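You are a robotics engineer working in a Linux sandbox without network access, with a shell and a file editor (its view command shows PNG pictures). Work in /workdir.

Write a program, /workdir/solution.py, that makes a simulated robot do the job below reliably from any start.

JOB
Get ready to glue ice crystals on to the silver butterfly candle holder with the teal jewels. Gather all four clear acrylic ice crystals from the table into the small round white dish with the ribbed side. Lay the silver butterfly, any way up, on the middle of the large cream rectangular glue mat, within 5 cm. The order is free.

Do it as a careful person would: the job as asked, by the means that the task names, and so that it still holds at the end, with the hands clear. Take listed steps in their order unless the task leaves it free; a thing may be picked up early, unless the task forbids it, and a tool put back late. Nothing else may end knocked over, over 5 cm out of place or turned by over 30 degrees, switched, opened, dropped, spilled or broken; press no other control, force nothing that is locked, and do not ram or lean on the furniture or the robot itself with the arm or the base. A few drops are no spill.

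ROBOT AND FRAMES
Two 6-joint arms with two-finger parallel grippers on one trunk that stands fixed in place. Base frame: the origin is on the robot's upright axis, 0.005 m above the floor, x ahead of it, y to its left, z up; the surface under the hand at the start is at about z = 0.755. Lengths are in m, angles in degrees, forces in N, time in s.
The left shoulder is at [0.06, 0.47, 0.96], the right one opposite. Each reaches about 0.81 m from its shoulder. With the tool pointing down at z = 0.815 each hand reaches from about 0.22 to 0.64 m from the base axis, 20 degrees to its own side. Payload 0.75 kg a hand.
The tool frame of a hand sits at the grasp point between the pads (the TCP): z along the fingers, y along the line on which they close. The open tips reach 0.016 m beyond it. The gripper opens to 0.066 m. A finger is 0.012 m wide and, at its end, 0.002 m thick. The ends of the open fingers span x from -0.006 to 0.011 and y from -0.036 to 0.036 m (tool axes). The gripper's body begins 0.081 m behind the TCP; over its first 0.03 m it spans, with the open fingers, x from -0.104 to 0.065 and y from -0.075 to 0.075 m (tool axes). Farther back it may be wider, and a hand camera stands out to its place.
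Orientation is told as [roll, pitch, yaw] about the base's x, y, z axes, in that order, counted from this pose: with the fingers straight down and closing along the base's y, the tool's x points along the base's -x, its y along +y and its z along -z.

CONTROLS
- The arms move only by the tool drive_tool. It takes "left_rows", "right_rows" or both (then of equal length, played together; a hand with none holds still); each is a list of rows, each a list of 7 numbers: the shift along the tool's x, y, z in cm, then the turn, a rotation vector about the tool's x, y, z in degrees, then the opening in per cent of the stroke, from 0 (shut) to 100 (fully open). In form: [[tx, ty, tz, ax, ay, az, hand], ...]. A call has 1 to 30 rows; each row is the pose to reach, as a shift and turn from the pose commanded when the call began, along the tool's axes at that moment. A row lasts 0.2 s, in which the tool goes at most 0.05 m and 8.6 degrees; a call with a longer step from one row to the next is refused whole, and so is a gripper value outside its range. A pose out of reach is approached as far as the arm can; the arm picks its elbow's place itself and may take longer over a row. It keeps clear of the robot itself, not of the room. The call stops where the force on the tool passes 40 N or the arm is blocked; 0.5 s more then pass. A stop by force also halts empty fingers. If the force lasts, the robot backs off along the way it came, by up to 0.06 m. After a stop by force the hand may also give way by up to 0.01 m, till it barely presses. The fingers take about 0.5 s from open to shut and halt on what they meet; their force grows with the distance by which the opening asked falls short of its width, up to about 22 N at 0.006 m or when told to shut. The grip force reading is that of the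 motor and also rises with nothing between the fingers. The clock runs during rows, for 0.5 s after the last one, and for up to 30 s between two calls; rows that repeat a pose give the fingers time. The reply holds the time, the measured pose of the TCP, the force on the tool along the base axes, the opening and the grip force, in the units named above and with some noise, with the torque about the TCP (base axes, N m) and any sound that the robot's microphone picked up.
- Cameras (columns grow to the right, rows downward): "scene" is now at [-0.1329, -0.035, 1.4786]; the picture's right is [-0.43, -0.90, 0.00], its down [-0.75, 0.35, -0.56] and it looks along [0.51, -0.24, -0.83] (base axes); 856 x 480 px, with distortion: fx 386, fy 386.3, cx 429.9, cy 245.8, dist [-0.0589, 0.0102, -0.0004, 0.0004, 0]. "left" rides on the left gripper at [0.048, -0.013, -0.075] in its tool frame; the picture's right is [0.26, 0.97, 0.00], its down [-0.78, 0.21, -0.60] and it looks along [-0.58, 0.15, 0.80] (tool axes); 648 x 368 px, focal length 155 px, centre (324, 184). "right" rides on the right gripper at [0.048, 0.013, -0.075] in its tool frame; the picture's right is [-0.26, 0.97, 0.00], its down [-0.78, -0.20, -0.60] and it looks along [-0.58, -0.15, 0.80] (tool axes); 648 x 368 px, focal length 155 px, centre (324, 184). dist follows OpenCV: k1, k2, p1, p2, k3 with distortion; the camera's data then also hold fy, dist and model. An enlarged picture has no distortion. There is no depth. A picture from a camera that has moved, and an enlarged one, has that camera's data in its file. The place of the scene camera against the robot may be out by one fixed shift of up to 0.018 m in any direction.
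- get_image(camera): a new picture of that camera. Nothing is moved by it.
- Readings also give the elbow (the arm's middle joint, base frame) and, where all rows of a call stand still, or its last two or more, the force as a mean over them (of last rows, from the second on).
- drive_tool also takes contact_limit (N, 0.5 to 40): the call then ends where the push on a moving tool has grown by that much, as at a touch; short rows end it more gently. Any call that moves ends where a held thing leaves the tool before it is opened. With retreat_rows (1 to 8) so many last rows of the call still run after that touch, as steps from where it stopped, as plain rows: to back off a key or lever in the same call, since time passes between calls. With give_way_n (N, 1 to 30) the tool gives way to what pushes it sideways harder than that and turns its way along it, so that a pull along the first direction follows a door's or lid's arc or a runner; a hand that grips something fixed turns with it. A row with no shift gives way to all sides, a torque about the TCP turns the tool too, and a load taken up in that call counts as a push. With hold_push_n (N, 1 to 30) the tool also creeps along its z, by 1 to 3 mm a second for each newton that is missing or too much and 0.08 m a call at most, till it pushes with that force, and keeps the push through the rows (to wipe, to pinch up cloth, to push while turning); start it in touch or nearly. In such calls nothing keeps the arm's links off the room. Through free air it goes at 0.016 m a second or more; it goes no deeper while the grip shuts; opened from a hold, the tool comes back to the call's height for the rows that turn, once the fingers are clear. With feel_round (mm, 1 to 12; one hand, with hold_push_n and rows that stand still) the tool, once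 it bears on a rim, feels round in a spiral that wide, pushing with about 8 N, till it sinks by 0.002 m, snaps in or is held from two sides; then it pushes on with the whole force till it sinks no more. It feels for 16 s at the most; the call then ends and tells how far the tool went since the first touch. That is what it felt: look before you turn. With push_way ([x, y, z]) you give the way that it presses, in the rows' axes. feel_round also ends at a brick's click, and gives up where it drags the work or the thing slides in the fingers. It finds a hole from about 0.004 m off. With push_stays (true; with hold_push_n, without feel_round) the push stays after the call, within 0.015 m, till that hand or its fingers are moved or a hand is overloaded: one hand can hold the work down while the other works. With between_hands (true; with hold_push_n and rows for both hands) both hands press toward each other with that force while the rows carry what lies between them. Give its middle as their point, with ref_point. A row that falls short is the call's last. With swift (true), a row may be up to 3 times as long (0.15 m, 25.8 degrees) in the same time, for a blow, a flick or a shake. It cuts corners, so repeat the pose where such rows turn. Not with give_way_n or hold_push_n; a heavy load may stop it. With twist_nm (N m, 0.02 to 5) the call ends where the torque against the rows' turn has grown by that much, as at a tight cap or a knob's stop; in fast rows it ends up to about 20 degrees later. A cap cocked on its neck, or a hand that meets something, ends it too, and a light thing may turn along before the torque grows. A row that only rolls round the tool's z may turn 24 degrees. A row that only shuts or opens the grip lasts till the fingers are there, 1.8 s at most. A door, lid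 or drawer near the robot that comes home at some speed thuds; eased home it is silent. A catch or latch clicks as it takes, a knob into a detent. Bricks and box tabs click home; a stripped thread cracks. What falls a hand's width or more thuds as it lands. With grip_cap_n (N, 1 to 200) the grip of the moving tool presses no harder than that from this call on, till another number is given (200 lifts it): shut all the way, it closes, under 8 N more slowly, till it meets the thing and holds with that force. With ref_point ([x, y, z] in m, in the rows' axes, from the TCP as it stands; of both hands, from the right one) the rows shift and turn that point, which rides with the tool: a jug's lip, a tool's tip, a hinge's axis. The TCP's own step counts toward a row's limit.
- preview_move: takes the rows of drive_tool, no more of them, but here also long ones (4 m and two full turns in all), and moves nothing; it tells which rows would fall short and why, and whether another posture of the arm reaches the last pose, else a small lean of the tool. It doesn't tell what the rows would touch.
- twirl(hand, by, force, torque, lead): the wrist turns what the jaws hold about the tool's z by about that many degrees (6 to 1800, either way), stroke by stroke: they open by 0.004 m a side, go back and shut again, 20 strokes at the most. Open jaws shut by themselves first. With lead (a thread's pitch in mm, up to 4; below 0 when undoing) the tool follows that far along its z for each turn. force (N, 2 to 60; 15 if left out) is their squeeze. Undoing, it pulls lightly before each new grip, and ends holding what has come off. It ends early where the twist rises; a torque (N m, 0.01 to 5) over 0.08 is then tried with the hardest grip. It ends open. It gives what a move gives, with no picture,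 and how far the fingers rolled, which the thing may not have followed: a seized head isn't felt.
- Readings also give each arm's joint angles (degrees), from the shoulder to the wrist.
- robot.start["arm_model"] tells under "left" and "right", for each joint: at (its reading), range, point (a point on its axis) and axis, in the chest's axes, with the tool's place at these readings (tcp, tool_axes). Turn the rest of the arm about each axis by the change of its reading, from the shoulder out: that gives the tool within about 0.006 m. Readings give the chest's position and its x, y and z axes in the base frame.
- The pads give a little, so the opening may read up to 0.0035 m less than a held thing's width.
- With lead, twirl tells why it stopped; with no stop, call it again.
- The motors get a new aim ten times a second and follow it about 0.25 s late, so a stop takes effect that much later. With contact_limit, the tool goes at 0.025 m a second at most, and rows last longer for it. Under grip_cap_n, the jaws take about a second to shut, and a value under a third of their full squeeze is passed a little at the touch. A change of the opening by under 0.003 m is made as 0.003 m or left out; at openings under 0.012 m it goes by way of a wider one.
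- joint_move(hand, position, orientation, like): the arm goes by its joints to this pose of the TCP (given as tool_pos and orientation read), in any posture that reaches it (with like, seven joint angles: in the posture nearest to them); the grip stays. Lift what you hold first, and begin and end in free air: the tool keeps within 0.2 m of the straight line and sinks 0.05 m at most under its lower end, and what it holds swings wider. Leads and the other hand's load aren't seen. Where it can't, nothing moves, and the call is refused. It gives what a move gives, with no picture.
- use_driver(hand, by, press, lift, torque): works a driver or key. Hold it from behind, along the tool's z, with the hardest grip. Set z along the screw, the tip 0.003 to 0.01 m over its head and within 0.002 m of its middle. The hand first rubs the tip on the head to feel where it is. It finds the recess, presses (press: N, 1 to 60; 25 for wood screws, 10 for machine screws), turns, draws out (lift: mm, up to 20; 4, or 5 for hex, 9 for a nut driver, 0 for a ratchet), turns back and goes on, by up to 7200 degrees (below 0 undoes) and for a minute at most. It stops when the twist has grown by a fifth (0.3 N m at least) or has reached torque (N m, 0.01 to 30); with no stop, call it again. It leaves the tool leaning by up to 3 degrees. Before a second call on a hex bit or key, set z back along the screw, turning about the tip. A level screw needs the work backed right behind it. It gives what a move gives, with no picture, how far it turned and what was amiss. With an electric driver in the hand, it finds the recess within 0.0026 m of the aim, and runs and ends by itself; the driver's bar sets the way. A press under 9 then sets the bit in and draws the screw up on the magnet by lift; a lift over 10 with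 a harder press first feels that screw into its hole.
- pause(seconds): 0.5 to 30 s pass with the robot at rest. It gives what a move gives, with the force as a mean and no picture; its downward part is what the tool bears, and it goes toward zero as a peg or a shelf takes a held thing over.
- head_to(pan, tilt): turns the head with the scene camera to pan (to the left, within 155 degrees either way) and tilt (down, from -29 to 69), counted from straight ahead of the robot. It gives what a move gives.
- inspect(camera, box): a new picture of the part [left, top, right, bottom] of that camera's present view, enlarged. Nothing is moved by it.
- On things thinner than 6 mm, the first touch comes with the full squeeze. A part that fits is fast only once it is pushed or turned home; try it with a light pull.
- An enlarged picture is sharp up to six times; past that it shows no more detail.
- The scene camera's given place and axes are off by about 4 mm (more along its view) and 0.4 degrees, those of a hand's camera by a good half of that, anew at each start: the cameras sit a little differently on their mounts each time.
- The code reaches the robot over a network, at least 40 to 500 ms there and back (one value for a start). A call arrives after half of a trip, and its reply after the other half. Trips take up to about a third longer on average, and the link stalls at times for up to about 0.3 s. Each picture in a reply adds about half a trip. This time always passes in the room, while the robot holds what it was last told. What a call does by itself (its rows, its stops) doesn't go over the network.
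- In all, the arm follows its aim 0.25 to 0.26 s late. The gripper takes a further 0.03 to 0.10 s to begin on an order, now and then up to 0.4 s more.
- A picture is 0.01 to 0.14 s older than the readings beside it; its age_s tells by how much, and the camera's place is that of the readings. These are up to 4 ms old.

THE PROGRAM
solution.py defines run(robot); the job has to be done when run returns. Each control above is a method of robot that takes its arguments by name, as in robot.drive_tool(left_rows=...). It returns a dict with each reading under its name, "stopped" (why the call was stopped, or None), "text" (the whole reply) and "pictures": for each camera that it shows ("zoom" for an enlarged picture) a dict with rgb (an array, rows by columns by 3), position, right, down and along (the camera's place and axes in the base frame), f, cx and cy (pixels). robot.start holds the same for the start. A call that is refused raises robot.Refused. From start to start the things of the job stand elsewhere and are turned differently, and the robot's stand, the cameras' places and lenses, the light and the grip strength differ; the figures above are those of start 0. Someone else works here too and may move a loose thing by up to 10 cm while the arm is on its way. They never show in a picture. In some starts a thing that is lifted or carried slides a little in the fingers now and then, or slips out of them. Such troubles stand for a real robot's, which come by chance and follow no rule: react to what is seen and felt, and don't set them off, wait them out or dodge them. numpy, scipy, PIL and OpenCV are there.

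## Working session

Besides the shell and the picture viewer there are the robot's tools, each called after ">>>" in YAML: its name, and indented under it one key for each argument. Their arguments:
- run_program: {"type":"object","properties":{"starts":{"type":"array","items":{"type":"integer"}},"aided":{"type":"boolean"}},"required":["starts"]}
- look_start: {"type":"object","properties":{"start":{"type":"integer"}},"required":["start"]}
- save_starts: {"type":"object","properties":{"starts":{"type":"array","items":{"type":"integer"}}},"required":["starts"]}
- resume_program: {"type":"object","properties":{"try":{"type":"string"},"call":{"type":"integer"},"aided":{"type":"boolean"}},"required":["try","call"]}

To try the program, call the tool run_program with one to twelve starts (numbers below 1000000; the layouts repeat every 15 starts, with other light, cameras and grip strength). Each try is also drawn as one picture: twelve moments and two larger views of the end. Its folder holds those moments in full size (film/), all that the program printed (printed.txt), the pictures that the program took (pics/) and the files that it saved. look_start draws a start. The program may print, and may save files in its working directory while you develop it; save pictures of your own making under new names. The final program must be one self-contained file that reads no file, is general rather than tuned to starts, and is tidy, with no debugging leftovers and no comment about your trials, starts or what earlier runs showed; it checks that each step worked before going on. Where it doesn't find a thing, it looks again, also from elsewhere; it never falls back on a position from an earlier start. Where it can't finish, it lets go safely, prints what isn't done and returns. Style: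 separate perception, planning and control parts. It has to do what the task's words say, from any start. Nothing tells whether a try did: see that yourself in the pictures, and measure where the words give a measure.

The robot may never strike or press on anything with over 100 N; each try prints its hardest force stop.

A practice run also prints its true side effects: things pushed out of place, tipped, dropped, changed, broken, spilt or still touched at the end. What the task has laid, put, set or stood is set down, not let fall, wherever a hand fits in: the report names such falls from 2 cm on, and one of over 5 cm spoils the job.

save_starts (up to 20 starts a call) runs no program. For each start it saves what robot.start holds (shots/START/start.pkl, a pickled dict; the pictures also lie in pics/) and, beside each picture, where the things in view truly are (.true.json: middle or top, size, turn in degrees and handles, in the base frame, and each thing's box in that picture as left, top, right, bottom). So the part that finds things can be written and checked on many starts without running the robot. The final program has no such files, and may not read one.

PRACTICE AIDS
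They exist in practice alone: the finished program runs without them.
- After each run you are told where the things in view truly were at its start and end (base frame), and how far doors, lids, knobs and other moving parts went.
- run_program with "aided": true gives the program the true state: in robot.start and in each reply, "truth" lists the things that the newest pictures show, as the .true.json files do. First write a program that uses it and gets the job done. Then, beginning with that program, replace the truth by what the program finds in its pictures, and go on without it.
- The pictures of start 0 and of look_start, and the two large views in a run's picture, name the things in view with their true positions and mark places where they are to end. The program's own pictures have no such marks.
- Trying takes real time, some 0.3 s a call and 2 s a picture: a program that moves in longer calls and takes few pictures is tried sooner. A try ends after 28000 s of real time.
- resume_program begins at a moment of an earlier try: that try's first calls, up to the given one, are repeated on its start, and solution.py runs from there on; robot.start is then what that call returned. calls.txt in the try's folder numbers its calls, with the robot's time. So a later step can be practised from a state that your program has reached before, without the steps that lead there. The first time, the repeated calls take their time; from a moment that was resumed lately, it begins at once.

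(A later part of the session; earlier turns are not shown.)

```bash
cd /workdir && ls && wc -l src/*.py && ls runs | tail -20 && cat runs/013_start16/printed.txt | head -50
```

```text
dev
pics
runs
shots
solution.py
src
start0
tmp
  128 src/00_head.py
  154 src/10_picture.py
  146 src/11_crystal.py
  149 src/12_dish_mat.py
  142 src/13_butterfly.py
   64 src/14_scene.py
  325 src/20_planning.py
  220 src/30_control.py
  353 src/40_job.py
 1681 total
012_start10
012_start11
012_start12
012_start13
012_start14
012_start18
012_start2
012_start4
012_start6
012_start7
012_start8
012_start9
013_start0
013_start11
013_start16
013_start2
013_start3
013_start30
013_start45
013_start68
Not done: only 3 of 4 crystals are known to be in the dish.
```

```bash
cd /workdir && cat src/00_head.py src/10_picture.py src/11_crystal.py
```

```text
"""Gather four clear ice crystals into the ribbed dish and lay the butterfly on the glue mat.

The file has four parts: perception (pictures to places), planning (places to hand poses),
control (hand poses to robot calls) and the job that ties them together. Lengths are in metres
and angles in radians unless a name says otherwise.
"""
from contextlib import suppress
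from dataclasses import dataclass, field, replace
from functools import partial
from itertools import islice, product

import cv2
import numpy as np
from scipy import ndimage
from scipy.optimize import least_squares
from scipy.spatial.transform import Rotation

UP = np.array([0.0, 0.0, 1.0])
NOMINAL_TABLE = 0.755

FULL_OPENING = 0.066
FINGERTIP = np.array([0.003, 0.0, 0.016])
FINGERTIP_WIDTH = 0.010
PLATFORM_CORNER = np.array([0.19, 0.60, 0.833])

CRYSTAL_COUNT = 4
CRYSTAL_RADII = np.array([0.0135, 0.0103, 0.0075])
CRYSTAL_HEIGHT = 0.014
DISH_HEIGHT = 0.046
DISH_FLOOR = 0.008
DISH_RADIUS = 0.045
RIM_RADIUS = 0.0424
MAT_SIZE = (0.24, 0.19)

# The butterfly's own frame: origin in the middle of its round foot, x toward the jewelled
# body, y along the span, z from the foot toward the feelers.
FOOT_RADIUS = 0.0425
BUTTERFLY_MIDDLE = np.array([0.0, 0.0, 0.053])
BODY_JEWELS = np.linspace([33.5, 0, 6.6], [33.5, 0, 57.6], 10) / 1000
WING_JEWELS = np.array([
    [28.7, 9.3, 60.7], [26.9, 13.2, 65.7], [25.1, 17.0, 70.6], [23.1, 20.8, 75.3],
    [21.4, 24.9, 79.9], [19.5, 28.5, 84.7], [18.0, 33.1, 89.3], [15.8, 37.4, 93.2],
    [13.7, 41.9, 96.4], [11.7, 46.8, 99.0], [9.3, 52.2, 101.1], [7.1, 57.4, 103.2],
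    [4.4, 62.5, 105.2], [16.1, 36.8, 62.3], [13.6, 42.0, 63.7], [11.6, 47.3, 66.1],
    [8.9, 52.6, 68.0], [14.8, 39.6, 78.9], [12.5, 44.3, 81.7], [10.9, 49.6, 85.0],
    [8.2, 54.3, 88.3]]) / 1000
JEWELS = np.vstack([BODY_JEWELS, WING_JEWELS, WING_JEWELS * [1, -1, 1]])
WING_EDGE = np.array([[10, 50, 10], [10, 50, 45], [5, 60, 80], [2.4, 62.5, 107.2], [28, 15, 95]]) / 1000
JEWEL_NORMALS = np.repeat([[1, 0, 0], [0.91, 0.41, 0], [0.91, -0.41, 0]],
                          [len(BODY_JEWELS), len(WING_JEWELS), len(WING_JEWELS)], axis=0)


def unit(vector):
    vector = np.asarray(vector, float)
    return vector / np.linalg.norm(vector, axis=-1, keepdims=True)


def wrap(angle):
    return (angle + np.pi) % (2 * np.pi) - np.pi


def heading(vector):
    return np.arctan2(vector[1], vector[0])


def flat_distance(a, b):
    return np.linalg.norm(np.asarray(a)[..., :2] - np.asarray(b)[..., :2], axis=-1)


def at_height(point, z):
    return np.array([point[0], point[1], z])


def circle(count):
    angles = np.arange(count) * 2 * np.pi / count
    return np.stack([np.cos(angles), np.sin(angles), np.zeros(count)], axis=1)


def about_z(angle):
    c, s = np.cos(angle), np.sin(angle)
    return np.array([[c, -s, 0], [s, c, 0], [0, 0, 1]])


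def about_y(angle):
    c, s = np.cos(angle), np.sin(angle)
    return np.array([[c, 0, s], [0, 1, 0], [-s, 0, c]])


def turned(rotation_vector):
    return Rotation.from_rotvec(rotation_vector).as_matrix()


def ramp(value, bad, good):
    """0 at bad and beyond, 1 at good and beyond."""
    return float(np.clip((value - bad) / (good - bad), 0, 1))


@dataclass
class Pose:
    """A frame: its origin and, as columns, its axes."""
    position: np.ndarray
    axes: np.ndarray

    def place_of(self, points):
        return self.position + np.asarray(points) @ self.axes.T

    def shifted(self, offset):
        return replace(self, position=self.position + offset)

    def inverse(self):
        return Pose(-self.position @ self.axes, self.axes.T)

    def __matmul__(self, other):
        return Pose(self.place_of(other.position), self.axes @ other.axes)

    def turn_to(self, other):
        """The rotation vector, in this frame, that leads to the other's axes."""
        return Rotation.from_matrix(self.axes.T @ other.axes).as_rotvec()

    def toward(self, other, share):
        return Pose(self.position + share * (other.position - self.position),
                    self.axes @ turned(share * self.turn_to(other)))


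class Setback(Exception):
    """A step did not work out; the job looks again and tries anew."""


# ----------------------------------------------------------------------------------------------
# Perception
# ----------------------------------------------------------------------------------------------

@dataclass
class Picture:
    """An image with its camera; the rows of axes are the picture's right, down and along."""
    rgb: np.ndarray
    position: np.ndarray
    axes: np.ndarray
    focal: np.ndarray
    centre: np.ndarray
    distortion: np.ndarray = field(default_factory=lambda: np.zeros(5))

    @classmethod
    def from_reply(cls, data):
        return cls(np.asarray(data["rgb"], np.float32), np.array(data["position"], float),
                   np.array([data["right"], data["down"], data["along"]], float),
                   np.array([data["f"], data.get("fy", data["f"])], float),
                   np.array([data["cx"], data["cy"]], float) - 0.5,
                   np.array(data.get("dist", np.zeros(5)), float))

    @property
    def size(self):
        return np.array(self.rgb.shape[1::-1])

    def project(self, points):
        """Pixels of points in the base frame; points out of view land far outside."""
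        local = (np.asarray(points) - self.position) @ self.axes.T
        plane = local[..., :2] / np.maximum(local[..., 2:], 1e-4)
        if self.distortion.any():
            k1, k2, p1, p2, k3 = self.distortion
            x, y = plane[..., :1], plane[..., 1:]
            r2 = np.minimum(x * x + y * y, 4.0)
            plane = (plane * (1 + k1 * r2 + k2 * r2 ** 2 + k3 * r2 ** 3 + 2 * (p2 * x + p1 * y))
                     + r2 * [p2, p1])
        return np.clip(plane * self.focal + self.centre, -3e4, 3e4)

    def rays(self, pixels):
        plane = (np.asarray(pixels, float) - self.centre) / self.focal
        if self.distortion.any():
            plane = cv2.undistortPoints(plane.reshape(-1, 1, 2), np.eye(3),
                                        self.distortion).reshape(plane.shape)
        return plane @ self.axes[:2] + self.axes[2]

    def on_level(self, pixels, z):
        """Where the rays through the pixels meet the level plane at height z."""
        rays = self.rays(pixels)
        return self.position + rays * (z - self.position[2]) / np.minimum(rays[..., 2:], -1e-3)

    def scale_at(self, point):
        """Pixels per metre at a point."""
        return self.focal[0] / max((point - self.position) @ self.axes[2], 0.02)

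    def shows(self, points, margin=0):
        pixels = self.project(points)
        return np.all((pixels >= margin) & (pixels < self.size - margin), axis=-1)

    def carried_by(self, pose):
        return replace(self, position=pose.place_of(self.position), axes=self.axes @ pose.axes.T)

    def overhead(self, middle, extent, step, along=-UP):
        """The same view with the camera turned to look down, step metres a pixel at middle.
        What lies outside the view is black."""
        size = np.round(np.broadcast_to(extent, 2) / step).astype(int)
        down = unit(np.cross(along, [1, 0, 0]))
        axes = np.array([np.cross(down, along), down, along])
        offset = axes @ (middle - self.position) / step
        view = Picture(None, self.position, axes, np.full(2, offset[2]),
                       (size - 1) / 2 - offset[:2])
        pixels = np.stack(np.meshgrid(np.arange(size[0]), np.arange(size[1])), axis=-1)
        source = self.project(self.position + view.rays(pixels)).astype(np.float32)
        smooth = blur(self.rgb, np.clip(0.35 * step * self.scale_at(middle), 0.1, 3))
        view.rgb = cv2.remap(smooth, source, None, cv2.INTER_LINEAR)
        view.rgb[np.any((source < 0) | (source > self.size - 1), axis=-1)] = 0
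        return view

    def facing(self, middle, extent, step):
        """The same view with the camera turned to look straight at middle."""
        return self.overhead(middle, extent, step, unit(middle - self.position))


def blur(image, sigma):
    return cv2.GaussianBlur(np.asarray(image, np.float32), (0, 0), float(sigma))


def masked_blur(image, mask, sigma):
    return blur(image * mask, sigma) / np.maximum(blur(mask, sigma), 1e-3)


def sample(image, pixels):
    """Interpolated values of a one-channel image; zero outside it."""
    return ndimage.map_coordinates(image, [pixels[..., 1], pixels[..., 0]], order=1)


def read_at(image, offset):
    """For each pixel, the image's value at an offset from it."""
    return np.roll(image, -np.round(offset).astype(int), axis=(1, 0))


def peaks(score, spacing, least, count):
    """Pixels of the highest local maxima, best first."""
    rows, columns = np.nonzero((score == ndimage.maximum_filter(score, spacing)) & (score > least))
    order = np.argsort(-score[rows, columns])[:count]
    return np.stack([columns[order], rows[order]], axis=1).astype(float)


def local_median(image, window, percentile=50):
    small = cv2.resize(image, None, fx=11 / window, fy=11 / window, interpolation=cv2.INTER_AREA)
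    filtered = ndimage.percentile_filter(small, percentile, 11)
    return cv2.resize(filtered, image.shape[::-1], interpolation=cv2.INTER_LINEAR)


def light_and_blue(rgb):
    """Log brightness and log blue-to-warm ratio; their local differences ignore the exposure."""
    logs = np.log(rgb + 2)
    return logs.mean(axis=2), logs[..., 2] - 0.7 * logs[..., 0] - 0.3 * logs[..., 1]


def climb(stages, dimensions):
    """Cross-entropy search from zero for the parameters with the highest score. Each stage
    scores a batch of parameter rows, the later ones more sharply."""
    random = np.random.default_rng(0)
    mean, covariance = np.zeros(dimensions), np.eye(dimensions)
    for score in stages:
        for _ in range(8):
            tries = random.multivariate_normal(mean, covariance, 250)
            elite = tries[np.argsort(-score(tries))[:30]]
            mean = elite.mean(axis=0)
            covariance = 0.3 * covariance + 0.9 * np.cov(elite.T) + 1e-5 * np.eye(dimensions)
    return mean


def stitch(overview, tiles, low, high, step):
    """Blend enlarged parts of the overview into one overhead picture between two corners."""
    size = np.round((high - low)[:2] / step).astype(int)
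    whole = overview.overhead((low + high) / 2, size * step, step)
    total = whole.rgb * 1e-3
    weights = np.full(total.shape[:2], 1e-3, np.float32)
    for tile in tiles:
        corners = np.array([[0, 0], [1, 0], [1, 1], [0, 1]]) * (tile.size - 1)
        warp = cv2.getPerspectiveTransform(
            np.float32(corners), np.float32(whole.project(tile.position + tile.rays(corners))))
        ramps = [np.minimum(np.arange(n), np.arange(n)[::-1]).clip(0, 60) / 60 for n in tile.size]
        weight = cv2.warpPerspective(np.float32(np.outer(ramps[1], ramps[0])), warp, size)
        part = cv2.warpPerspective(blur(tile.rgb, 0.5), warp, size)
        inside = weight > 0.5
        if inside.any():
            gain = np.median((whole.rgb[inside] + 1) / (part[inside] + 1), axis=0)
            total += part * gain * weight[..., None]
            weights += weight
    return replace(whole, rgb=total / weights[..., None])


@dataclass
class Crystal:
    """The yaw is that of the long axis; the clutter around is given as offsets."""
    position: np.ndarray
    yaw: float
    score: float
    clutter: np.ndarray = field(default_factory=lambda: np.zeros((0, 3)))
    info: dict = None  #DEV

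    def width_along(self, direction):
        return 2 * np.linalg.norm(direction @ about_z(self.yaw) * CRYSTAL_RADII)


def distinct(crystals):
    """The sightings, best first, without repeats."""
    kept = []
    for crystal in sorted(crystals, key=lambda c: -c.score):
        if all(flat_distance(crystal.position, other.position) > 0.018 for other in kept):
            kept.append(crystal)
    return kept


EDGE_NORMALS = circle(24)[:12, :2]


def faint_edges(grey, mm, width):
    """For each normal, a map (0 to 1) of the straight edges that stand out of the grain.
    Smooth shading gives none. mm and width, the edges' blur, are in pixels."""
    reach = int(max(5 * mm, 6.6 * width))
    offsets = np.stack(np.meshgrid(*[np.arange(-reach, reach + 1)] * 2), axis=-1)
    responses = []
    for normal in EDGE_NORMALS:
        across, along = offsets @ normal, offsets @ [-normal[1], normal[0]]
        fine, coarse = (across * np.exp(-0.5 * (across / sigma) ** 2 - 0.5 * (along / (2 * mm)) ** 2)
                        for sigma in (width, 2.2 * width))
        kernel = fine / np.sum(fine * across) - coarse / np.sum(coarse * across)
        responses.append(np.abs(cv2.filter2D(grey, -1, kernel / kernel[across > 0].sum())))
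    strength = np.max(responses, axis=0)
    grain = np.maximum(local_median(strength, 50 * mm, 30),
                       max(np.percentile(strength[grey >= 0.5 * np.percentile(grey, 90)], 20), 0.3))
    edges = np.clip((strength / grain - 2.1) / 1.8, 0, 1)
    edges *= strength > 0.55 * ndimage.maximum_filter(strength, int(4 * mm) | 1)
    return np.array([edges * (response > 0.8 * strength) for response in responses])


class CrystalFinder:
    """Finds a crystal near the middle of a view. A clear crystal shows as a lone cluster of faint
    straight edges, a little bluer than the table, with nothing dark or colourful in it."""
    MM = 2

    def __init__(self, picture, expected, radius):
        mm = self.MM
        self.view = picture.facing(expected, 2 * radius + 0.06, 0.001 / mm)
        self.expected, self.radius = expected, radius
        light, self.blue = light_and_blue(blur(self.view.rgb, 0.7 * mm))
        dark = np.float32(light < np.percentile(light, 90) - 1.0)
        fingers = cv2.dilate(cv2.erode(dark, np.ones((5 * mm + 1,) * 2)), np.ones((12 * mm + 1,) * 2))
        tint = self.blue - local_median(self.blue, 56 * mm)
        self.foreign = np.float32((dark > 0) | (light - local_median(light, 56 * mm) < -0.4)
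                                  | (tint < -0.08) | (tint > 0.16))
        self.clutter = self.foreign * (1 - fingers)
        width = mm * max(0.55, 750 / picture.scale_at(expected))
        edges = faint_edges(self.view.rgb.mean(axis=2), mm, width) * (1 - fingers)
        self.busy = np.minimum(4 * blur(edges.max(axis=0), 1.2 * mm), 1)
        edges *= 1 - cv2.dilate(self.foreign, np.ones((4 * mm + 1,) * 2))
        self.sides = [np.tanh(6 * blur(side, 1.3 * mm))
                      for side in ndimage.maximum_filter1d(edges, 3, axis=0, mode="wrap")]

    def match(self, yaw):
        """For each pixel, how well a crystal with this yaw fits there."""
        shape = self.view.axes[:2] @ about_z(yaw) * CRYSTAL_RADII * 1000 * self.MM
        shape = shape @ shape.T
        outline, runs_on = [], []
        for (k, normal), way in product(enumerate(EDGE_NORMALS), (-1, 1)):
            outline.append(read_at(self.sides[k], way * shape @ normal / np.sqrt(normal @ shape @ normal)))
            border = (normal @ np.linalg.inv(shape) @ normal) ** -0.5
            runs_on.append(np.minimum(*(read_at(self.sides[k - 6], way * normal * (border + gap * self.MM))
                                        for gap in (3, 7))))
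        outline, runs_on = np.mean(outline, axis=0), np.max(runs_on, axis=0)
        offsets = np.stack(np.meshgrid(*[np.arange(-24 * self.MM, 24 * self.MM + 1)] * 2), axis=-1)
        body = np.sum(offsets @ np.linalg.inv(shape) * offsets, axis=2) < 1
        ring = np.abs(ndimage.distance_transform_edt(~body) / self.MM - 6.5) < 3

        def mean(image, region):
            return cv2.filter2D(np.float32(image), -1, region / region.sum())

        plain = 1.001 - self.foreign
        inner, outer = (mean(self.blue * plain, part) / mean(plain, part) for part in (body, ring))
        self.parts = dict(out=outline, leak=runs_on, busy=mean(self.busy, body), ring=mean(self.busy, ring), tint=inner - outer, foreign=mean(self.foreign, body))  #DEV
        return (outline + 0.3 * mean(self.busy, body) - mean(self.busy, ring) - 0.3 * runs_on
                + 0.25 * np.tanh((inner - outer) / 0.015) - 3 * mean(self.foreign, body))

    def find(self):
        """The best match within the radius, preferring the expected place."""
        pixels = np.stack(np.meshgrid(*map(np.arange, self.view.size)), axis=-1)
        points = self.view.on_level(pixels, self.expected[2])
        off = flat_distance(points, self.expected) / self.radius
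        yaws = np.radians(np.arange(0, 180, 15))
        scores = np.array([self.match(yaw) for yaw in yaws])
        turn, row, column = np.unravel_index(np.argmax(scores - 0.25 * off ** 2 - 10 * (off > 1)), scores.shape)
        clutter = points[::4, ::4][self.clutter[::4, ::4] > 0] - points[row, column]
        distances = np.linalg.norm(clutter, axis=1)
        crystal = Crystal(points[row, column], yaws[turn], scores[turn, row, column],
                          clutter[(distances > 0.016) & (distances < 0.04)])
        self.match(crystal.yaw); crystal.info = {k: float(v[row, column]) for k, v in self.parts.items()}  #DEV
        return crystal


def find_crystal_near(picture, expected, radius):
    crystal = CrystalFinder(picture, expected, radius).find()
    return crystal if crystal.score > 0.45 else None


def find_crystals(view, level, free):
    """The crystals in an overhead picture, a millimetre a pixel, that lie amid free surface."""
    grey = view.rgb.mean(axis=2)
    busy = np.minimum(4 * blur(faint_edges(grey, 1, 0.75).max(axis=0), 1.2), 1)
    calm = correlate_points(free * (1 - busy), 22 * circle(60)[:, :2])
    dark = blur(grey < 0.65 * local_median(grey, 56), 4)
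    promise = np.minimum(blur(busy, 7), 0.25 + 0.2 * blur(busy, 7)) * (calm - 0.25 - 2 * dark)
    spots = view.on_level(peaks(promise, 17, 0.02, 60), level)
    find_crystals.spots = spots  #DEV
    return [crystal for spot in spots if (crystal := find_crystal_near(view, spot, 0.016))]


def find_mount_error(picture, opening):
    """How far a hand camera sits from its given place, judged by the fingertips' inner corners.
    The picture is in the tool frame."""
    across, ahead = np.meshgrid(*[np.arange(-0.012, 0.012, 0.00025)] * 2)
    normals, targets = [], []
    for side in (-1, 1):
        corner = FINGERTIP + [FINGERTIP_WIDTH / 2, side * opening / 2, 0]
        patch = corner + np.stack([ahead, side * across, 0 * across], axis=-1)
        grey = sample(picture.rgb.mean(axis=2), picture.project(patch))
        finger, ground = np.percentile(grey, [8, 70])
        if not picture.shows(patch).all() or ground < 2 * finger + 10:
            return None
        labels, _ = ndimage.label(grey < (finger + ground) / 2)
        body = labels == np.bincount(labels[labels > 0]).argmax()
        ray = unit(patch[body][np.argmax((ahead - across)[body])] - picture.position)
        normals.append(np.eye(3) - np.outer(ray, ray))
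        targets.append(normals[-1] @ (corner - picture.position))
    error, misfit, *_ = np.linalg.lstsq(np.vstack(normals), np.hstack(targets), rcond=None)
    return error if np.linalg.norm(error) < 0.012 and misfit.sum() < 0.001 ** 2 else None
```

```bash
cd /workdir && cat src/14_scene.py src/20_planning.py
```

```text
@dataclass
class Scene:
    """What is known of the table and the things on it."""
    table: float
    crystals: list = field(default_factory=list)
    dish: Dish = None
    mat: Mat = None
    butterfly: Butterfly = None
    blind_spot: np.ndarray = field(default_factory=lambda: np.zeros(3))
    spots: np.ndarray = field(default_factory=lambda: np.zeros((0, 3)))
    room: np.ndarray = field(default_factory=lambda: np.zeros(0))

    def read(self, view, with_crystals):
        """Add what an overhead picture shows; of two sightings the clearer one is kept."""
        self.dish = best_of([self.dish, find_dish(view, self.table)])
        self.mat = best_of([self.mat, find_mat(view, self.table)])
        self.butterfly = best_of([self.butterfly, find_butterfly(view, self.table)])
        if not self.dish:
            return
        free = self.read_room(view)
        if with_crystals:
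            found = find_crystals(view, self.table + CRYSTAL_HEIGHT / 2, free)
            behind_dish = self.dish.rim + 0.068 * unit(at_height(self.dish.rim - view.position, 0))
            self.crystals = distinct(self.crystals + [c for c in found if not self.covered(view, c.position)])
            self.blind_spot = at_height(behind_dish, self.table + CRYSTAL_HEIGHT / 2)

    def in_dish(self, point):
        return flat_distance(point, self.dish.rim) < RIM_RADIUS

    def covered(self, view, point):
        """Whether the dish or the butterfly stands between the camera and a point."""
        bodies = [self.butterfly.place_of(BUTTERFLY_HULL)] if self.butterfly else []
        if self.dish:
            rim = self.dish.rim + RIM_RADIUS * circle(24)
            bodies.append(np.vstack([rim, rim - DISH_HEIGHT * UP]))
        return any(cv2.pointPolygonTest(cv2.convexHull(np.float32(view.project(body))),
                                        tuple(view.project(point)), False) > 0 for body in bodies)

    def read_room(self, view):
        """Note spots on the table or the mat, each with the radius that is free around it.
        Gives the mask of the free surface."""
        points = view.on_level(np.stack(np.meshgrid(*map(np.arange, view.size)), axis=-1), self.table)
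        free = find_bare_table(view, self.dish)
        if self.mat:
            free |= self.mat.distance(points) < 0.015
        room = ndimage.distance_transform_edt(free) * flat_distance(points[0, 0], points[0, 1])
        points, room = points[::20, ::20], room[::20, ::20]
        self.spots = np.vstack([self.spots, points[room > 0.02]])
        self.room = np.hstack([self.room, room[room > 0.02]])
        return free

    def margin(self, points):
        """How far each point lies inside the free surface; negative outside it."""
        return np.max(self.room - flat_distance(points[:, None], self.spots), axis=1, initial=-1.0)

    def shift(self, offset):
        self.table += offset[2]
        self.spots, self.blind_spot = self.spots + offset, self.blind_spot + offset
        self.crystals = [replace(c, position=c.position + offset) for c in self.crystals]
        self.dish = self.dish and replace(self.dish, rim=self.dish.rim + offset)
        self.mat = self.mat and replace(self.mat, middle=self.mat.middle + offset)
        self.butterfly = self.butterfly and self.butterfly.shifted(offset)


# ----------------------------------------------------------------------------------------------
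# Planning
# ----------------------------------------------------------------------------------------------

CRYSTAL_SEAT = FINGERTIP - [0, 0, 0.005]
CRYSTAL_OPENING = 0.046
PINCH_OPENING = 0.026
TRAVEL_HEIGHT = 0.115


class Linkage:
    """One arm's geometry. Its joints are the waist, the upper arm's angle from the vertical,
    the elbow's bend, the forearm's roll, the wrist's pitch and the wrist's roll."""
    LIMITS = np.radians([[-165, -45, 39, -110, 12, -150], [165, 79, 152, 110, 122, 150]])
    EASY = np.radians([[-150, -20, 65, -20, 35, -30], [150, 60, 135, 20, 105, 30]])

    def __init__(self, model, chest):
        points = np.array([model["point"][joint] for joint in (1, 3, 5)] + [model["tcp"]], float)
        self.shoulder = points[0] + chest
        self.lengths = np.linalg.norm(np.diff(points, axis=0), axis=1)

    def pose(self, joints):
        upper_arm = about_z(joints[0]) @ about_y(joints[1])
        forearm = upper_arm @ about_y(joints[2])
        hand = forearm @ about_z(joints[3]) @ about_y(joints[4]) @ about_z(joints[5])
        links = np.array([upper_arm[:, 2], forearm[:, 2], hand[:, 2]])
        return Pose(self.shoulder + self.lengths @ links, hand)

    def joints(self, pose):
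        upper, fore, hand = self.lengths
        wrist = pose.position - hand * pose.axes[:, 2] - self.shoulder
        cosine = (wrist @ wrist - upper ** 2 - fore ** 2) / (2 * upper * fore)
        bend = np.arccos(np.clip(cosine, -1, 1))
        raised = (np.arctan2(np.hypot(*wrist[:2]), wrist[2])
                  - np.arctan2(fore * np.sin(bend), upper + fore * np.cos(bend)))
        rest = (about_z(heading(wrist)) @ about_y(raised + bend)).T @ pose.axes
        return np.array([heading(wrist), raised, bend, heading(rest[:, 2]),
                         np.arccos(np.clip(rest[2, 2], -1, 1)), np.arctan2(rest[2, 1], -rest[2, 0])])

    def strain(self, pose):
        """0 for an easy posture, 1 for each joint at its limit, infinite beyond."""
        shares = np.maximum((self.joints(pose) - self.EASY) / (self.LIMITS - self.EASY), 0)
        wrist = pose.place_of([0, 0, -self.lengths[2]])
        if shares.max() > 1 or flat_distance(wrist, self.shoulder) < 0.15:
            return np.inf
        return float(np.sum(shares ** 2))

    def polar(self, point):
        """Bearing and distance from the waist's axis, and height."""
        return np.array([heading(point - self.shoulder), flat_distance(point, self.shoulder), point[2]])

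    def from_polar(self, bearing, distance, height):
        return at_height(self.shoulder + distance * about_z(bearing)[:, 0], height)

    def tucked(self, bearing, distance=0.25):
        """A pose high above the table's things in which the waist can swing."""
        return Pose(self.from_polar(bearing, distance, 1.02), about_z(bearing) @ about_y(np.pi))

    def arc(self, start, end, share):
        """A pose on the way from start to end round the waist."""
        def mix(measure, a, b):
            return (1 - share) * measure(a) + share * measure(b)

        return Pose(self.from_polar(*mix(self.polar, start.position, end.position)),
                    self.pose(mix(self.joints, start, end)).axes)


def hand_points(opening):
    """Points on the fingers and on the front of the gripper's body, in the tool frame."""
    fingers = [FINGERTIP + [edge * max(FINGERTIP_WIDTH / 2 + taper * back, 0.0085),
                            side * (opening / 2 + outer * (0.002 + 0.25 * back)), -back]
               for back in np.arange(0, 0.08, 0.01) for side in (-1, 1) for outer in (0, 1)
               for edge, taper in ((-1, 0.2), (1, 0.32))]
    body = product(np.linspace(-0.104, 0.065, 6), np.linspace(-0.075, 0.075, 5), [-0.081])
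    return np.vstack([fingers, list(body)])


class Obstacles:
    """The things to keep clear of, as upright cylinders, and the robot's own platform."""

    def __init__(self, dish=None, butterfly=None, crystals=(), clutter=()):
        cylinders = [[*c.position + CRYSTAL_HEIGHT / 2 * UP, CRYSTAL_RADII[0]] for c in crystals]
        cylinders += [[*point, 0.0] for point in clutter]
        if dish:
            cylinders.append([*dish.rim, DISH_RADIUS])
        if butterfly:
            cylinders += [[*point, 0.012] for point in butterfly.place_of(BUTTERFLY_HULL)]
        self.cylinders = np.reshape(cylinders, (-1, 4))

    def clearance(self, points):
        gaps = np.maximum(flat_distance(points[:, None], self.cylinders) - self.cylinders[:, 3],
                          points[:, None, 2] - self.cylinders[:, 2])
        return min(gaps.min(initial=1.0), (np.abs(points) - PLATFORM_CORNER).max(axis=1).min())

    def lift_needed(self, points):
        """How far points have to rise to pass over what is near them."""
        gaps = flat_distance(points[:, None], self.cylinders) - self.cylinders[:, 3]
        tops = self.cylinders[:, 2] + 0.018 - np.maximum(gaps - 0.025, 0)
        return np.max(tops - points[:, None, 2], initial=0.0)

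    def crowding(self, points):
        """A cost that sets in at 15 mm of clearance and grows steeply."""
        return 6 * max(1 - self.clearance(points) / 0.015, 0) ** 2


@dataclass
class Choice:
    cost: float
    pose: Pose
    path: list = None


def cheapest(choices, limit=15):
    best = min(filter(None, choices), key=lambda choice: choice.cost, default=None)
    return best if best and best.cost < limit else None


def seated(axes, point):
    """The hand pose with these axes that has the point between the ends of its fingers."""
    return Pose(point - axes @ CRYSTAL_SEAT, axes)


def drawn_back(pose, rise):
    """The pose that is higher by rise, drawn partly back along the fingers."""
    way = UP - pose.axes[:, 2]
    return pose.shifted(rise * way / way[2])


def level_holds(linkage, point, twists=range(-90, 91, 10), leans=range(-24, 43, 6)):
    """Reachable ways to hold a crystal at a point with the jaws closing level."""
    bearing = heading(point - linkage.shoulder)
    for twist, lean in product(np.radians(twists), np.radians(leans)):
        pose = seated(about_z(bearing + twist) @ about_y(np.pi - lean), point)
        farther = pose.shifted(0.006 * about_z(bearing)[:, 0])
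        strain = max(linkage.strain(pose), linkage.strain(drawn_back(farther, 0.03)))
        if np.isfinite(strain):
            yield Choice(strain + (lean / 0.42) ** 2, pose)


def plan_crystal_grasp(linkage, scene, crystal):
    """A grasp across the crystal's narrow side with room for the fingers."""
    others = [c for c in scene.crystals if flat_distance(c.position, crystal.position) > 0.016]
    obstacles = Obstacles(scene.dish, scene.butterfly, others, crystal.position + crystal.clutter)
    hand = hand_points(CRYSTAL_OPENING)
    narrowest = 2 * CRYSTAL_RADII[1]
    return cheapest(Choice(hold.cost + obstacles.crowding(hold.pose.place_of(hand))
                           + (crystal.width_along(hold.pose.axes[:, 1]) - narrowest) / 0.003, hold.pose)
                    for hold in level_holds(linkage, crystal.position))


def dish_seat(dish, axes, number):
    """Where a crystal goes in the dish: the crystals spread over the floor while leaning
    fingers stay clear of the rim."""
    ahead = unit(np.cross(axes[:, 1], UP))
    lean = axes[:, 2] @ ahead
    spread = 0.009 * max(1 - 1.6 * abs(lean), 0) * (-1) ** number
    return (dish.rim + (0.002 + 0.02 * lean + spread) * ahead
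            + (DISH_FLOOR + CRYSTAL_HEIGHT / 2 - DISH_HEIGHT) * UP)


def plan_crystal_release(linkage, scene):
    """The most upright way to hold a crystal in the dish."""
    obstacles, hand = Obstacles(butterfly=scene.butterfly), hand_points(CRYSTAL_OPENING)
    outward = unit(at_height(scene.dish.rim - linkage.shoulder, 0))
    holds = level_holds(linkage, scene.dish.rim + 0.01 * outward - 0.01 * UP, range(-40, 41, 20))
    return cheapest(Choice(hold.cost + obstacles.crowding(hold.pose.place_of(hand)), hold.pose)
                    for hold in holds)


def plan_crystal_carry(linkage, scene, start, end):
    """The way from above one hold to above another, no higher than the things on it require."""
    obstacles = Obstacles(scene.dish, scene.butterfly, scene.crystals)
    hand = hand_points(2 * CRYSTAL_RADII[0])
    start, end = (drawn_back(pose, max(scene.table + 0.044 - pose.position[2], 0)) for pose in (start, end))
    low = [linkage.arc(start, end, share) for share in np.linspace(0, 1, 25)]
    return [pose.shifted(obstacles.lift_needed(pose.place_of(hand)) * UP) for pose in low]


def plan_crystal_relay(giver, taker, scene):
    """Where one arm can put a crystal down on bare table for the other arm."""
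    usable = (scene.room > 0.035) & (flat_distance(scene.spots, scene.dish.rim) > 0.1)
    for linkage in (giver, taker):
        usable &= flat_distance(scene.spots, linkage.shoulder) < 0.7
    for crystal in scene.crystals:
        usable &= flat_distance(scene.spots, crystal.position) > 0.06
    if scene.mat:
        usable &= scene.mat.distance(scene.spots) > 0.035
    obstacles, hand = Obstacles(scene.dish, scene.butterfly), hand_points(CRYSTAL_OPENING)
    choices = []
    for spot in scene.spots[usable] + CRYSTAL_HEIGHT / 2 * UP:
        give, take = (cheapest(Choice(h.cost + obstacles.crowding(h.pose.place_of(hand)), h.pose)
                               for h in level_holds(linkage, spot, [0])) for linkage in (giver, taker))
        if give and take:
            choices.append(Choice(give.cost + take.cost, give.pose))
    return cheapest(choices)


def foot_pinches():
    """Hand poses in the butterfly's frame that pinch its round foot by the faces, on either
    side of the body, where the foot stands out farthest beyond the wings."""
    site = np.radians(26)
    for side, slant, face in product((-1, 1), np.radians(range(0, 71, 7)), (-1, 1)):
        z, y = -about_z(side * slant)[:, 0], face * UP
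        axes = np.stack([np.cross(y, z), y, z], axis=1)
        radius = FOOT_RADIUS - 0.010 + FINGERTIP_WIDTH / 2 * abs(np.sin(slant - site))
        yield Choice((slant - site) ** 2,
                     Pose(radius * about_z(side * site)[:, 0] - axes @ FINGERTIP, axes))


FOOT_PINCHES = list(foot_pinches())


def backed_off(pose, distance):
    return pose.shifted(-distance * pose.axes[:, 2])


def reachable_pinches(linkage, scene, butterfly):
    """The pinches that an arm can make, easiest first."""
    obstacles, hand = Obstacles(scene.dish), hand_points(PINCH_OPENING)
    outward = unit(at_height(butterfly.position - linkage.shoulder, 0))
    choices = []
    for pinch in FOOT_PINCHES:
        pose = butterfly @ pinch.pose
        strain = linkage.strain(pose.shifted(0.005 * outward))
        if np.isfinite(strain) and pose.place_of(hand)[:, 2].min() > scene.table + 0.025:
            choices.append(Choice(pinch.cost + strain + obstacles.crowding(pose.place_of(hand)),
                                  pinch.pose))
    return sorted(choices, key=lambda choice: choice.cost)


def laid_at(butterfly, spot, turn):
    """The butterfly as it rests now, turned about the vertical and moved over a spot."""
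    axes = about_z(turn) @ butterfly.axes
    return Butterfly(at_height(spot, butterfly.middle[2]) - axes @ BUTTERFLY_MIDDLE, axes)


def plan_carry(linkage, scene, butterfly, pinch, spot, turn):
    """A low way for the hand that takes the butterfly round the dish, or else over it."""
    start, end = butterfly @ pinch, laid_at(butterfly, spot, turn) @ pinch
    load = np.vstack([hand_points(0), pinch.inverse().place_of(BUTTERFLY_HULL)])
    obstacles = Obstacles(scene.dish)
    aside = np.cross(UP, unit(end.position - start.position + 1e-9))
    first, last = linkage.polar(start.position), linkage.polar(end.position)
    choices = []
    for lift, bulge in product((0.03, 0.075), (0, -0.03, 0.03, -0.06, 0.06, -0.1, 0.1)):
        path = [Pose(linkage.from_polar(*first + share * (last - first)) + lift * UP
                     + bulge * np.sin(np.pi * share) * aside, about_z(share * turn) @ start.axes)
                for share in np.linspace(0, 1, 13)]
        strain = max(map(linkage.strain, path))
        if np.isfinite(strain) and all(obstacles.clearance(p.place_of(load)) > 0.022 for p in path):
            choices.append(Choice(strain + 40 * lift + 10 * abs(bulge), end, path))
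    return cheapest(choices)


def laying_places(linkage, scene, butterfly, pinch):
    """Reachable spots and turns for the butterfly with their costs, best first: on the mat's
    middle, or else near it where the table is free."""
    bearing, distance, _ = linkage.polar(scene.mat.middle)
    spots = [linkage.from_polar(bearing, distance - short, 0) for short in (0, 0.01, 0.02)]
    relays = np.array([linkage.from_polar(bearing + aside, reach, 0)
                       for aside in np.linspace(-0.3, 0.3, 9) for reach in np.arange(0.5, 0.78, 0.025)])
    for group in (spots, relays[scene.margin(relays) > 0.05]):
        places = []
        for spot, turn in product(group, np.radians(np.arange(-150, 151, 10))):
            strain = linkage.strain((laid_at(butterfly, spot, turn) @ pinch).shifted(0.03 * UP))
            if np.isfinite(strain):
                off = flat_distance(spot, scene.mat.middle)
                places.append((strain + 0.2 * turn ** 2 + min(60 * off, 3 + 8 * off), spot, turn))
        yield sorted(places, key=lambda place: place[0])


def onward_cost(linkages, scene, laid):
    """The cost of taking the butterfly from where it is laid to the mat's middle."""
    if flat_distance(laid.middle, scene.mat.middle) < 0.025:
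        return 0.0
    if scene.margin(laid.place_of(BUTTERFLY_HULL)).min() < 0.005:
        return np.inf
    return 2 + min((pinch.cost for taker in linkages
                    if flat_distance(taker.shoulder, scene.mat.middle) < 0.7
                    for pinch in reachable_pinches(taker, scene, laid)), default=np.inf)


def plan_laying(linkage, linkages, scene, butterfly, pinch):
    """Where to take the pinched butterfly, and by which way."""
    def workable(places):
        for cost, spot, turn in places:
            cost += onward_cost(linkages, scene, laid_at(butterfly, spot, turn))
            if np.isfinite(cost):
                carry = plan_carry(linkage, scene, butterfly, pinch, spot, turn)
                yield carry and replace(carry, cost=cost + carry.cost)

    for places in laying_places(linkage, scene, butterfly, pinch):
        laying = cheapest(islice(workable(places), 10), np.inf)
        if laying:
            return laying
    return None


@dataclass
class Pinch:
    """The hand in the butterfly's frame as it meets the foot, and once the jaws have squared it."""
    cost: float
    meeting: Pose
    holding: Pose


def plan_pinch(linkage, linkages, scene, butterfly):
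    """The pinch that is best for both taking the butterfly and laying it down. At the edge of
    its reach the hand may meet the foot askew."""
    top = Pose(butterfly.place_of([FOOT_RADIUS, 0, 0]), np.eye(3))
    best = None
    for skew in np.radians([0, -8, 8, -16, 16, -24, 24]):
        penalty = 12 * abs(skew)
        if best and best.cost < 6 + penalty:
            break
        squared = top @ Pose(np.zeros(3), about_z(skew)) @ top.inverse() @ butterfly
        squared = Butterfly(squared.position, squared.axes)
        for pinch in reachable_pinches(linkage, scene, squared)[:4]:
            laying = plan_laying(linkage, linkages, scene, squared, pinch.pose)
            if laying:
                best = cheapest([best, Pinch(penalty + pinch.cost + laying.cost,
                                             butterfly.inverse() @ squared @ pinch.pose, pinch.pose)], 30)
    return best
```

```bash
cd /workdir && cat src/30_control.py
```

```text
# ----------------------------------------------------------------------------------------------
# Control
# ----------------------------------------------------------------------------------------------

def enlarge(robot, camera, wide, pixel, zoom):
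    """A new picture of the part of a camera's wide view round a pixel."""
    half = wide.size / (2 * zoom)
    middle = np.clip(pixel, half, wide.size - half)
    box = [int(round(edge)) for edge in (*middle - half, *middle + half)]
    return Picture.from_reply(robot.inspect(camera=camera, box=box)["pictures"]["zoom"])


class Head:
    """The scene camera. Its given place is corrected by what the hands find."""
    ZOOM = 4

    def __init__(self, robot):
        self.robot = robot
        self.home = self.gaze = tuple(robot.start["head pan, tilt"])
        self.correction = np.zeros(3)

    def turn(self, pan_degrees):
        gaze = (self.home[0] + pan_degrees, self.home[1])
        if gaze != self.gaze:
            self.robot.head_to(pan=float(np.clip(gaze[0], -150, 150)), tilt=gaze[1])
            self.gaze = gaze

    def map_table(self, table, wanted):
        """An overhead picture, a millimetre a pixel, of the bright surfaces where wanted(points)
        holds; None if there are none in view."""
        corrected = Pose(self.correction, np.eye(3))
        reply = self.robot.get_image(camera="scene")
        wide = Picture.from_reply(reply["pictures"]["scene"]).carried_by(corrected)
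        pixels = np.array(list(product(*(np.arange(4.0, n, 8) for n in wide.size))))
        points, grey = wide.on_level(pixels, table), sample(wide.rgb.min(axis=2), pixels)
        chosen = wanted(points) & (grey > 0.55 * np.percentile(grey, 90))
        if chosen.sum() < 30:
            return None
        half = wide.size / (2 * self.ZOOM)
        middles = product(*(np.linspace(h, n - h, self.ZOOM + 1) for h, n in zip(half, wide.size)))
        tiles = [enlarge(self.robot, "scene", wide, middle, self.ZOOM).carried_by(corrected)
                 for middle in middles
                 if np.all(np.abs(pixels[chosen] - middle) < 0.82 * half, axis=1).sum() > 2]
        margin = np.array([0.05, 0.05, 0])
        return stitch(wide, tiles, points[chosen].min(axis=0) - margin,
                      points[chosen].max(axis=0) + margin, 0.001)


class Arm:
    """One soft arm with its gripper and camera. Commands lead the wanted pose by what gravity
    and friction take in each joint, and the readings close the rest."""
    ROW_SHIFT, ROW_TURN, ROWS = 0.047, np.radians(8), 30

    def __init__(self, robot, side):
        self.robot, self.side = robot, side
        self.linkage = Linkage(robot.start["arm_model"][side], robot.start["chest position"])
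        self.read(robot.start)
        self.command, self.in_step = self.pose, False
        self.opening, self.squeeze, self.holding = FULL_OPENING, 200, False
        self.ways, self.trim = np.zeros(6), np.zeros(6)
        self.lens = Picture.from_reply(robot.start["pictures"][side]).carried_by(self.pose.inverse())
        self.mount_errors = []

    def read(self, reply):
        turn = Rotation.from_euler("xyz", reply[f"{self.side}_orientation"], degrees=True).as_matrix()
        self.pose = Pose(np.array(reply[f"{self.side}_tool_pos"], float), turn @ about_y(np.pi))
        self.joint_angles = list(reply[f"{self.side}_joint angles"])
        self.width = reply[f"{self.side}_grip_width"]

    def look(self, point, radius):
        """A picture from the hand's camera that shows this far round a point."""
        wide = self.lens.carried_by(self.pose)
        pixels = wide.project(point + radius * circle(12))
        zoom = np.clip(np.min(wide.size / np.ptp(pixels, axis=0)), 1.1, 4)
        middle = (pixels.min(axis=0) + pixels.max(axis=0)) / 2
        picture = enlarge(self.robot, self.side, wide, middle, zoom)
        if self.width > 0.04:
            error = find_mount_error(picture.carried_by(self.pose.inverse()), self.width)
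            self.mount_errors += [] if error is None else [error]
            note("  mount", error is not None and error * 1000)  #DEV
        error = np.median(self.mount_errors or [np.zeros(3)], axis=0)
        return replace(picture, position=picture.position + self.pose.axes @ error)

    def lead(self, joints):
        """How far each joint's command has to be ahead of where the joint is to go."""
        load = np.sin(joints[1]) + 0.5 * np.sin(joints[1] + joints[2])
        sag = [0, 0.35 + 0.98 * load, 0.35, 0, 0, 0]
        friction = np.array([0.17, 0.67 + 0.53 * load, 0.5, 0, 0.2, 0])
        return np.radians(0.88 * self.ways * friction - sag) + self.trim

    def send(self, commands):
        """Play commanded poses as rows, in as many calls as it takes."""
        steps = []
        for start, end in zip([self.command] + commands, commands):
            count = self.steps_between(start, end, self.ROW_SHIFT, self.ROW_TURN)
            steps += [start.toward(end, (k + 1) / count) for k in range(count)]
        for first in range(0, len(steps), self.ROWS):
            part, base = steps[first:first + self.ROWS], self.command
            rows = [np.r_[100 * base.inverse().place_of(pose.position), np.degrees(base.turn_to(pose)),
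                          100 * self.opening / FULL_OPENING].tolist() for pose in part]
            reply = self.robot.drive_tool(**{f"{self.side}_rows": rows}, grip_cap_n=self.squeeze)
            self.read(reply)
            self.command = part[-1]
            if reply["stopped"]:
                self.command, self.in_step = self.pose, False
                self.holding = self.holding and "left the tool" not in reply["stopped"]
                raise Setback(f"the {self.side} arm stopped: {reply['stopped']}")

    @staticmethod
    def steps_between(start, end, shift, turn):
        return int(max(np.linalg.norm(end.position - start.position) / shift,
                       np.linalg.norm(start.turn_to(end)) / turn)) + 1

    def get_in_step(self, pose):
        """Rows are relative, so it takes an absolute move to know which pose is commanded."""
        orientation = Rotation.from_matrix(pose.axes @ about_y(np.pi)).as_euler("xyz", degrees=True)
        try:
            reply = self.robot.joint_move(hand=self.side, position=pose.position.tolist(),
                                          orientation=orientation.tolist(), like=self.joint_angles)
        except self.robot.Refused:
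            return
        self.read(reply)
        self.in_step = not reply["stopped"]
        self.command = pose if self.in_step else self.pose
        self.ways, self.trim = np.zeros(6), np.zeros(6)

    def follow(self, poses):
        joints, commands = self.linkage.joints(self.pose), []
        for pose in poses:
            wanted = self.linkage.joints(pose)
            moving = np.abs(wanted - joints) > 0.001
            self.ways = np.where(moving, np.sign(wanted - joints), self.ways)
            joints = np.where(moving, wanted, joints)
            commands.append(self.linkage.pose(wanted + self.lead(wanted)))
        self.send(commands + commands[-1:])

    def glide(self, way, count):
        """Follow way(share) from 0 to 1, starting and ending gently."""
        self.follow([way((1 - np.cos(np.pi * (k + 1) / count)) / 2) for k in range(count)])

    def swing(self, goal, pace=0.03):
        """Go to a distant pose round the waist; pace is the mean length of a row."""
        start, self.trim = self.pose, np.zeros(6)
        self.glide(lambda share: self.linkage.arc(start, goal, share),
                   self.steps_between(start, goal, pace, 3 * pace))

    def travel(self, path, pace):
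        """Go along closely spaced poses."""
        def way(share):
            index = min(int(share * (len(path) - 1)), len(path) - 2)
            return path[index].toward(path[index + 1], share * (len(path) - 1) - index)

        self.trim = np.zeros(6)
        length = sum(max(np.linalg.norm(b.position - a.position), np.linalg.norm(a.turn_to(b)) / 4)
                     for a, b in zip(path, path[1:]))
        self.glide(way, int(length / pace) + 3)

    def move(self, goal, tolerance=0.003):
        """Go straight to a nearby pose and make up for what is missing."""
        start = self.pose
        self.glide(lambda share: start.toward(goal, share),
                   self.steps_between(start, goal, 0.012, 0.08))
        errs = [goal.position - self.pose.position]  #DEV
        for _ in range(4):
            if np.linalg.norm(goal.position - self.pose.position) < tolerance:
                break
            missing = (self.linkage.joints(Pose(goal.position, self.pose.axes))
                       - self.linkage.joints(self.pose))
            self.trim = np.clip(self.trim + 0.9 * missing, -0.02, 0.02)
            self.follow([goal])
            errs.append(goal.position - self.pose.position)  #DEV
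        note("   move", self.side, goal.position, "q", np.degrees(self.linkage.joints(goal)).round(), "errs", (np.array(errs) * 1000).round(1).tolist(), "rot", np.degrees(self.pose.turn_to(goal)).round(1))  #DEV
        if np.linalg.norm(goal.position - self.pose.position) > tolerance + 0.008:
            raise Setback(f"the {self.side} hand is held up")

    def touch_down(self, start, depth, patience=2):
        """Lower the hand from start in small steps, at most by depth, till it has borne on
        something for that many steps. Tells whether it has. The steps shrink where the arm is
        stiffer."""
        step = 0.006 * flat_distance(start.position, self.linkage.shoulder)
        heights = [self.pose.position[2]]
        while heights[0] - step * (len(heights) - 1) > start.position[2] - depth:
            self.follow([Pose(at_height(start.position, heights[0] - step * len(heights)), start.axes)])
            heights.append(self.pose.position[2])
            if len(heights) > patience and heights[-1 - patience] - heights[-1] < 0.7 * step:
                note("   touch", step, (-np.diff(heights) * 1000).round(1), self.pose.position)  #DEV
                return True
        note("   no touch", step, (-np.diff(heights) * 1000).round(1), self.pose.position)  #DEV
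        return False

    def shut(self, squeeze):
        self.opening, self.squeeze, self.holding = 0.0, squeeze, True
        self.send([self.command] * 3)
        note("   shut", self.width)  #DEV

    def open_to(self, opening):
        self.opening, self.squeeze, self.holding = min(opening, FULL_OPENING), 200, False
        self.send([self.command] * 3)
        note("   open", opening, self.width)  #DEV

    def rise_to(self, height):
        """Draw the hand up out of whatever is round it."""
        if height > self.pose.position[2] + 0.005:
            start, goal = self.pose, drawn_back(self.pose, height - self.pose.position[2])
            self.glide(lambda share: start.toward(goal, share),
                       self.steps_between(start, goal, 0.02, 0.08))

    def tuck(self, bearing, distance=0.25):
        """Draw the hand in along its bearing, then swing it; so it sweeps over nothing tall."""
        goal = self.linkage.tucked(bearing, distance)
        if np.linalg.norm(goal.position - self.pose.position) < 0.03:
            return
        drawn_in = self.linkage.tucked(self.linkage.polar(self.pose.position)[0])
        if not self.in_step:
            self.get_in_step(drawn_in)
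        for station in (drawn_in, self.linkage.tucked(bearing), goal):
            if np.linalg.norm(station.position - self.pose.position) > 0.03:
                self.swing(station)
```

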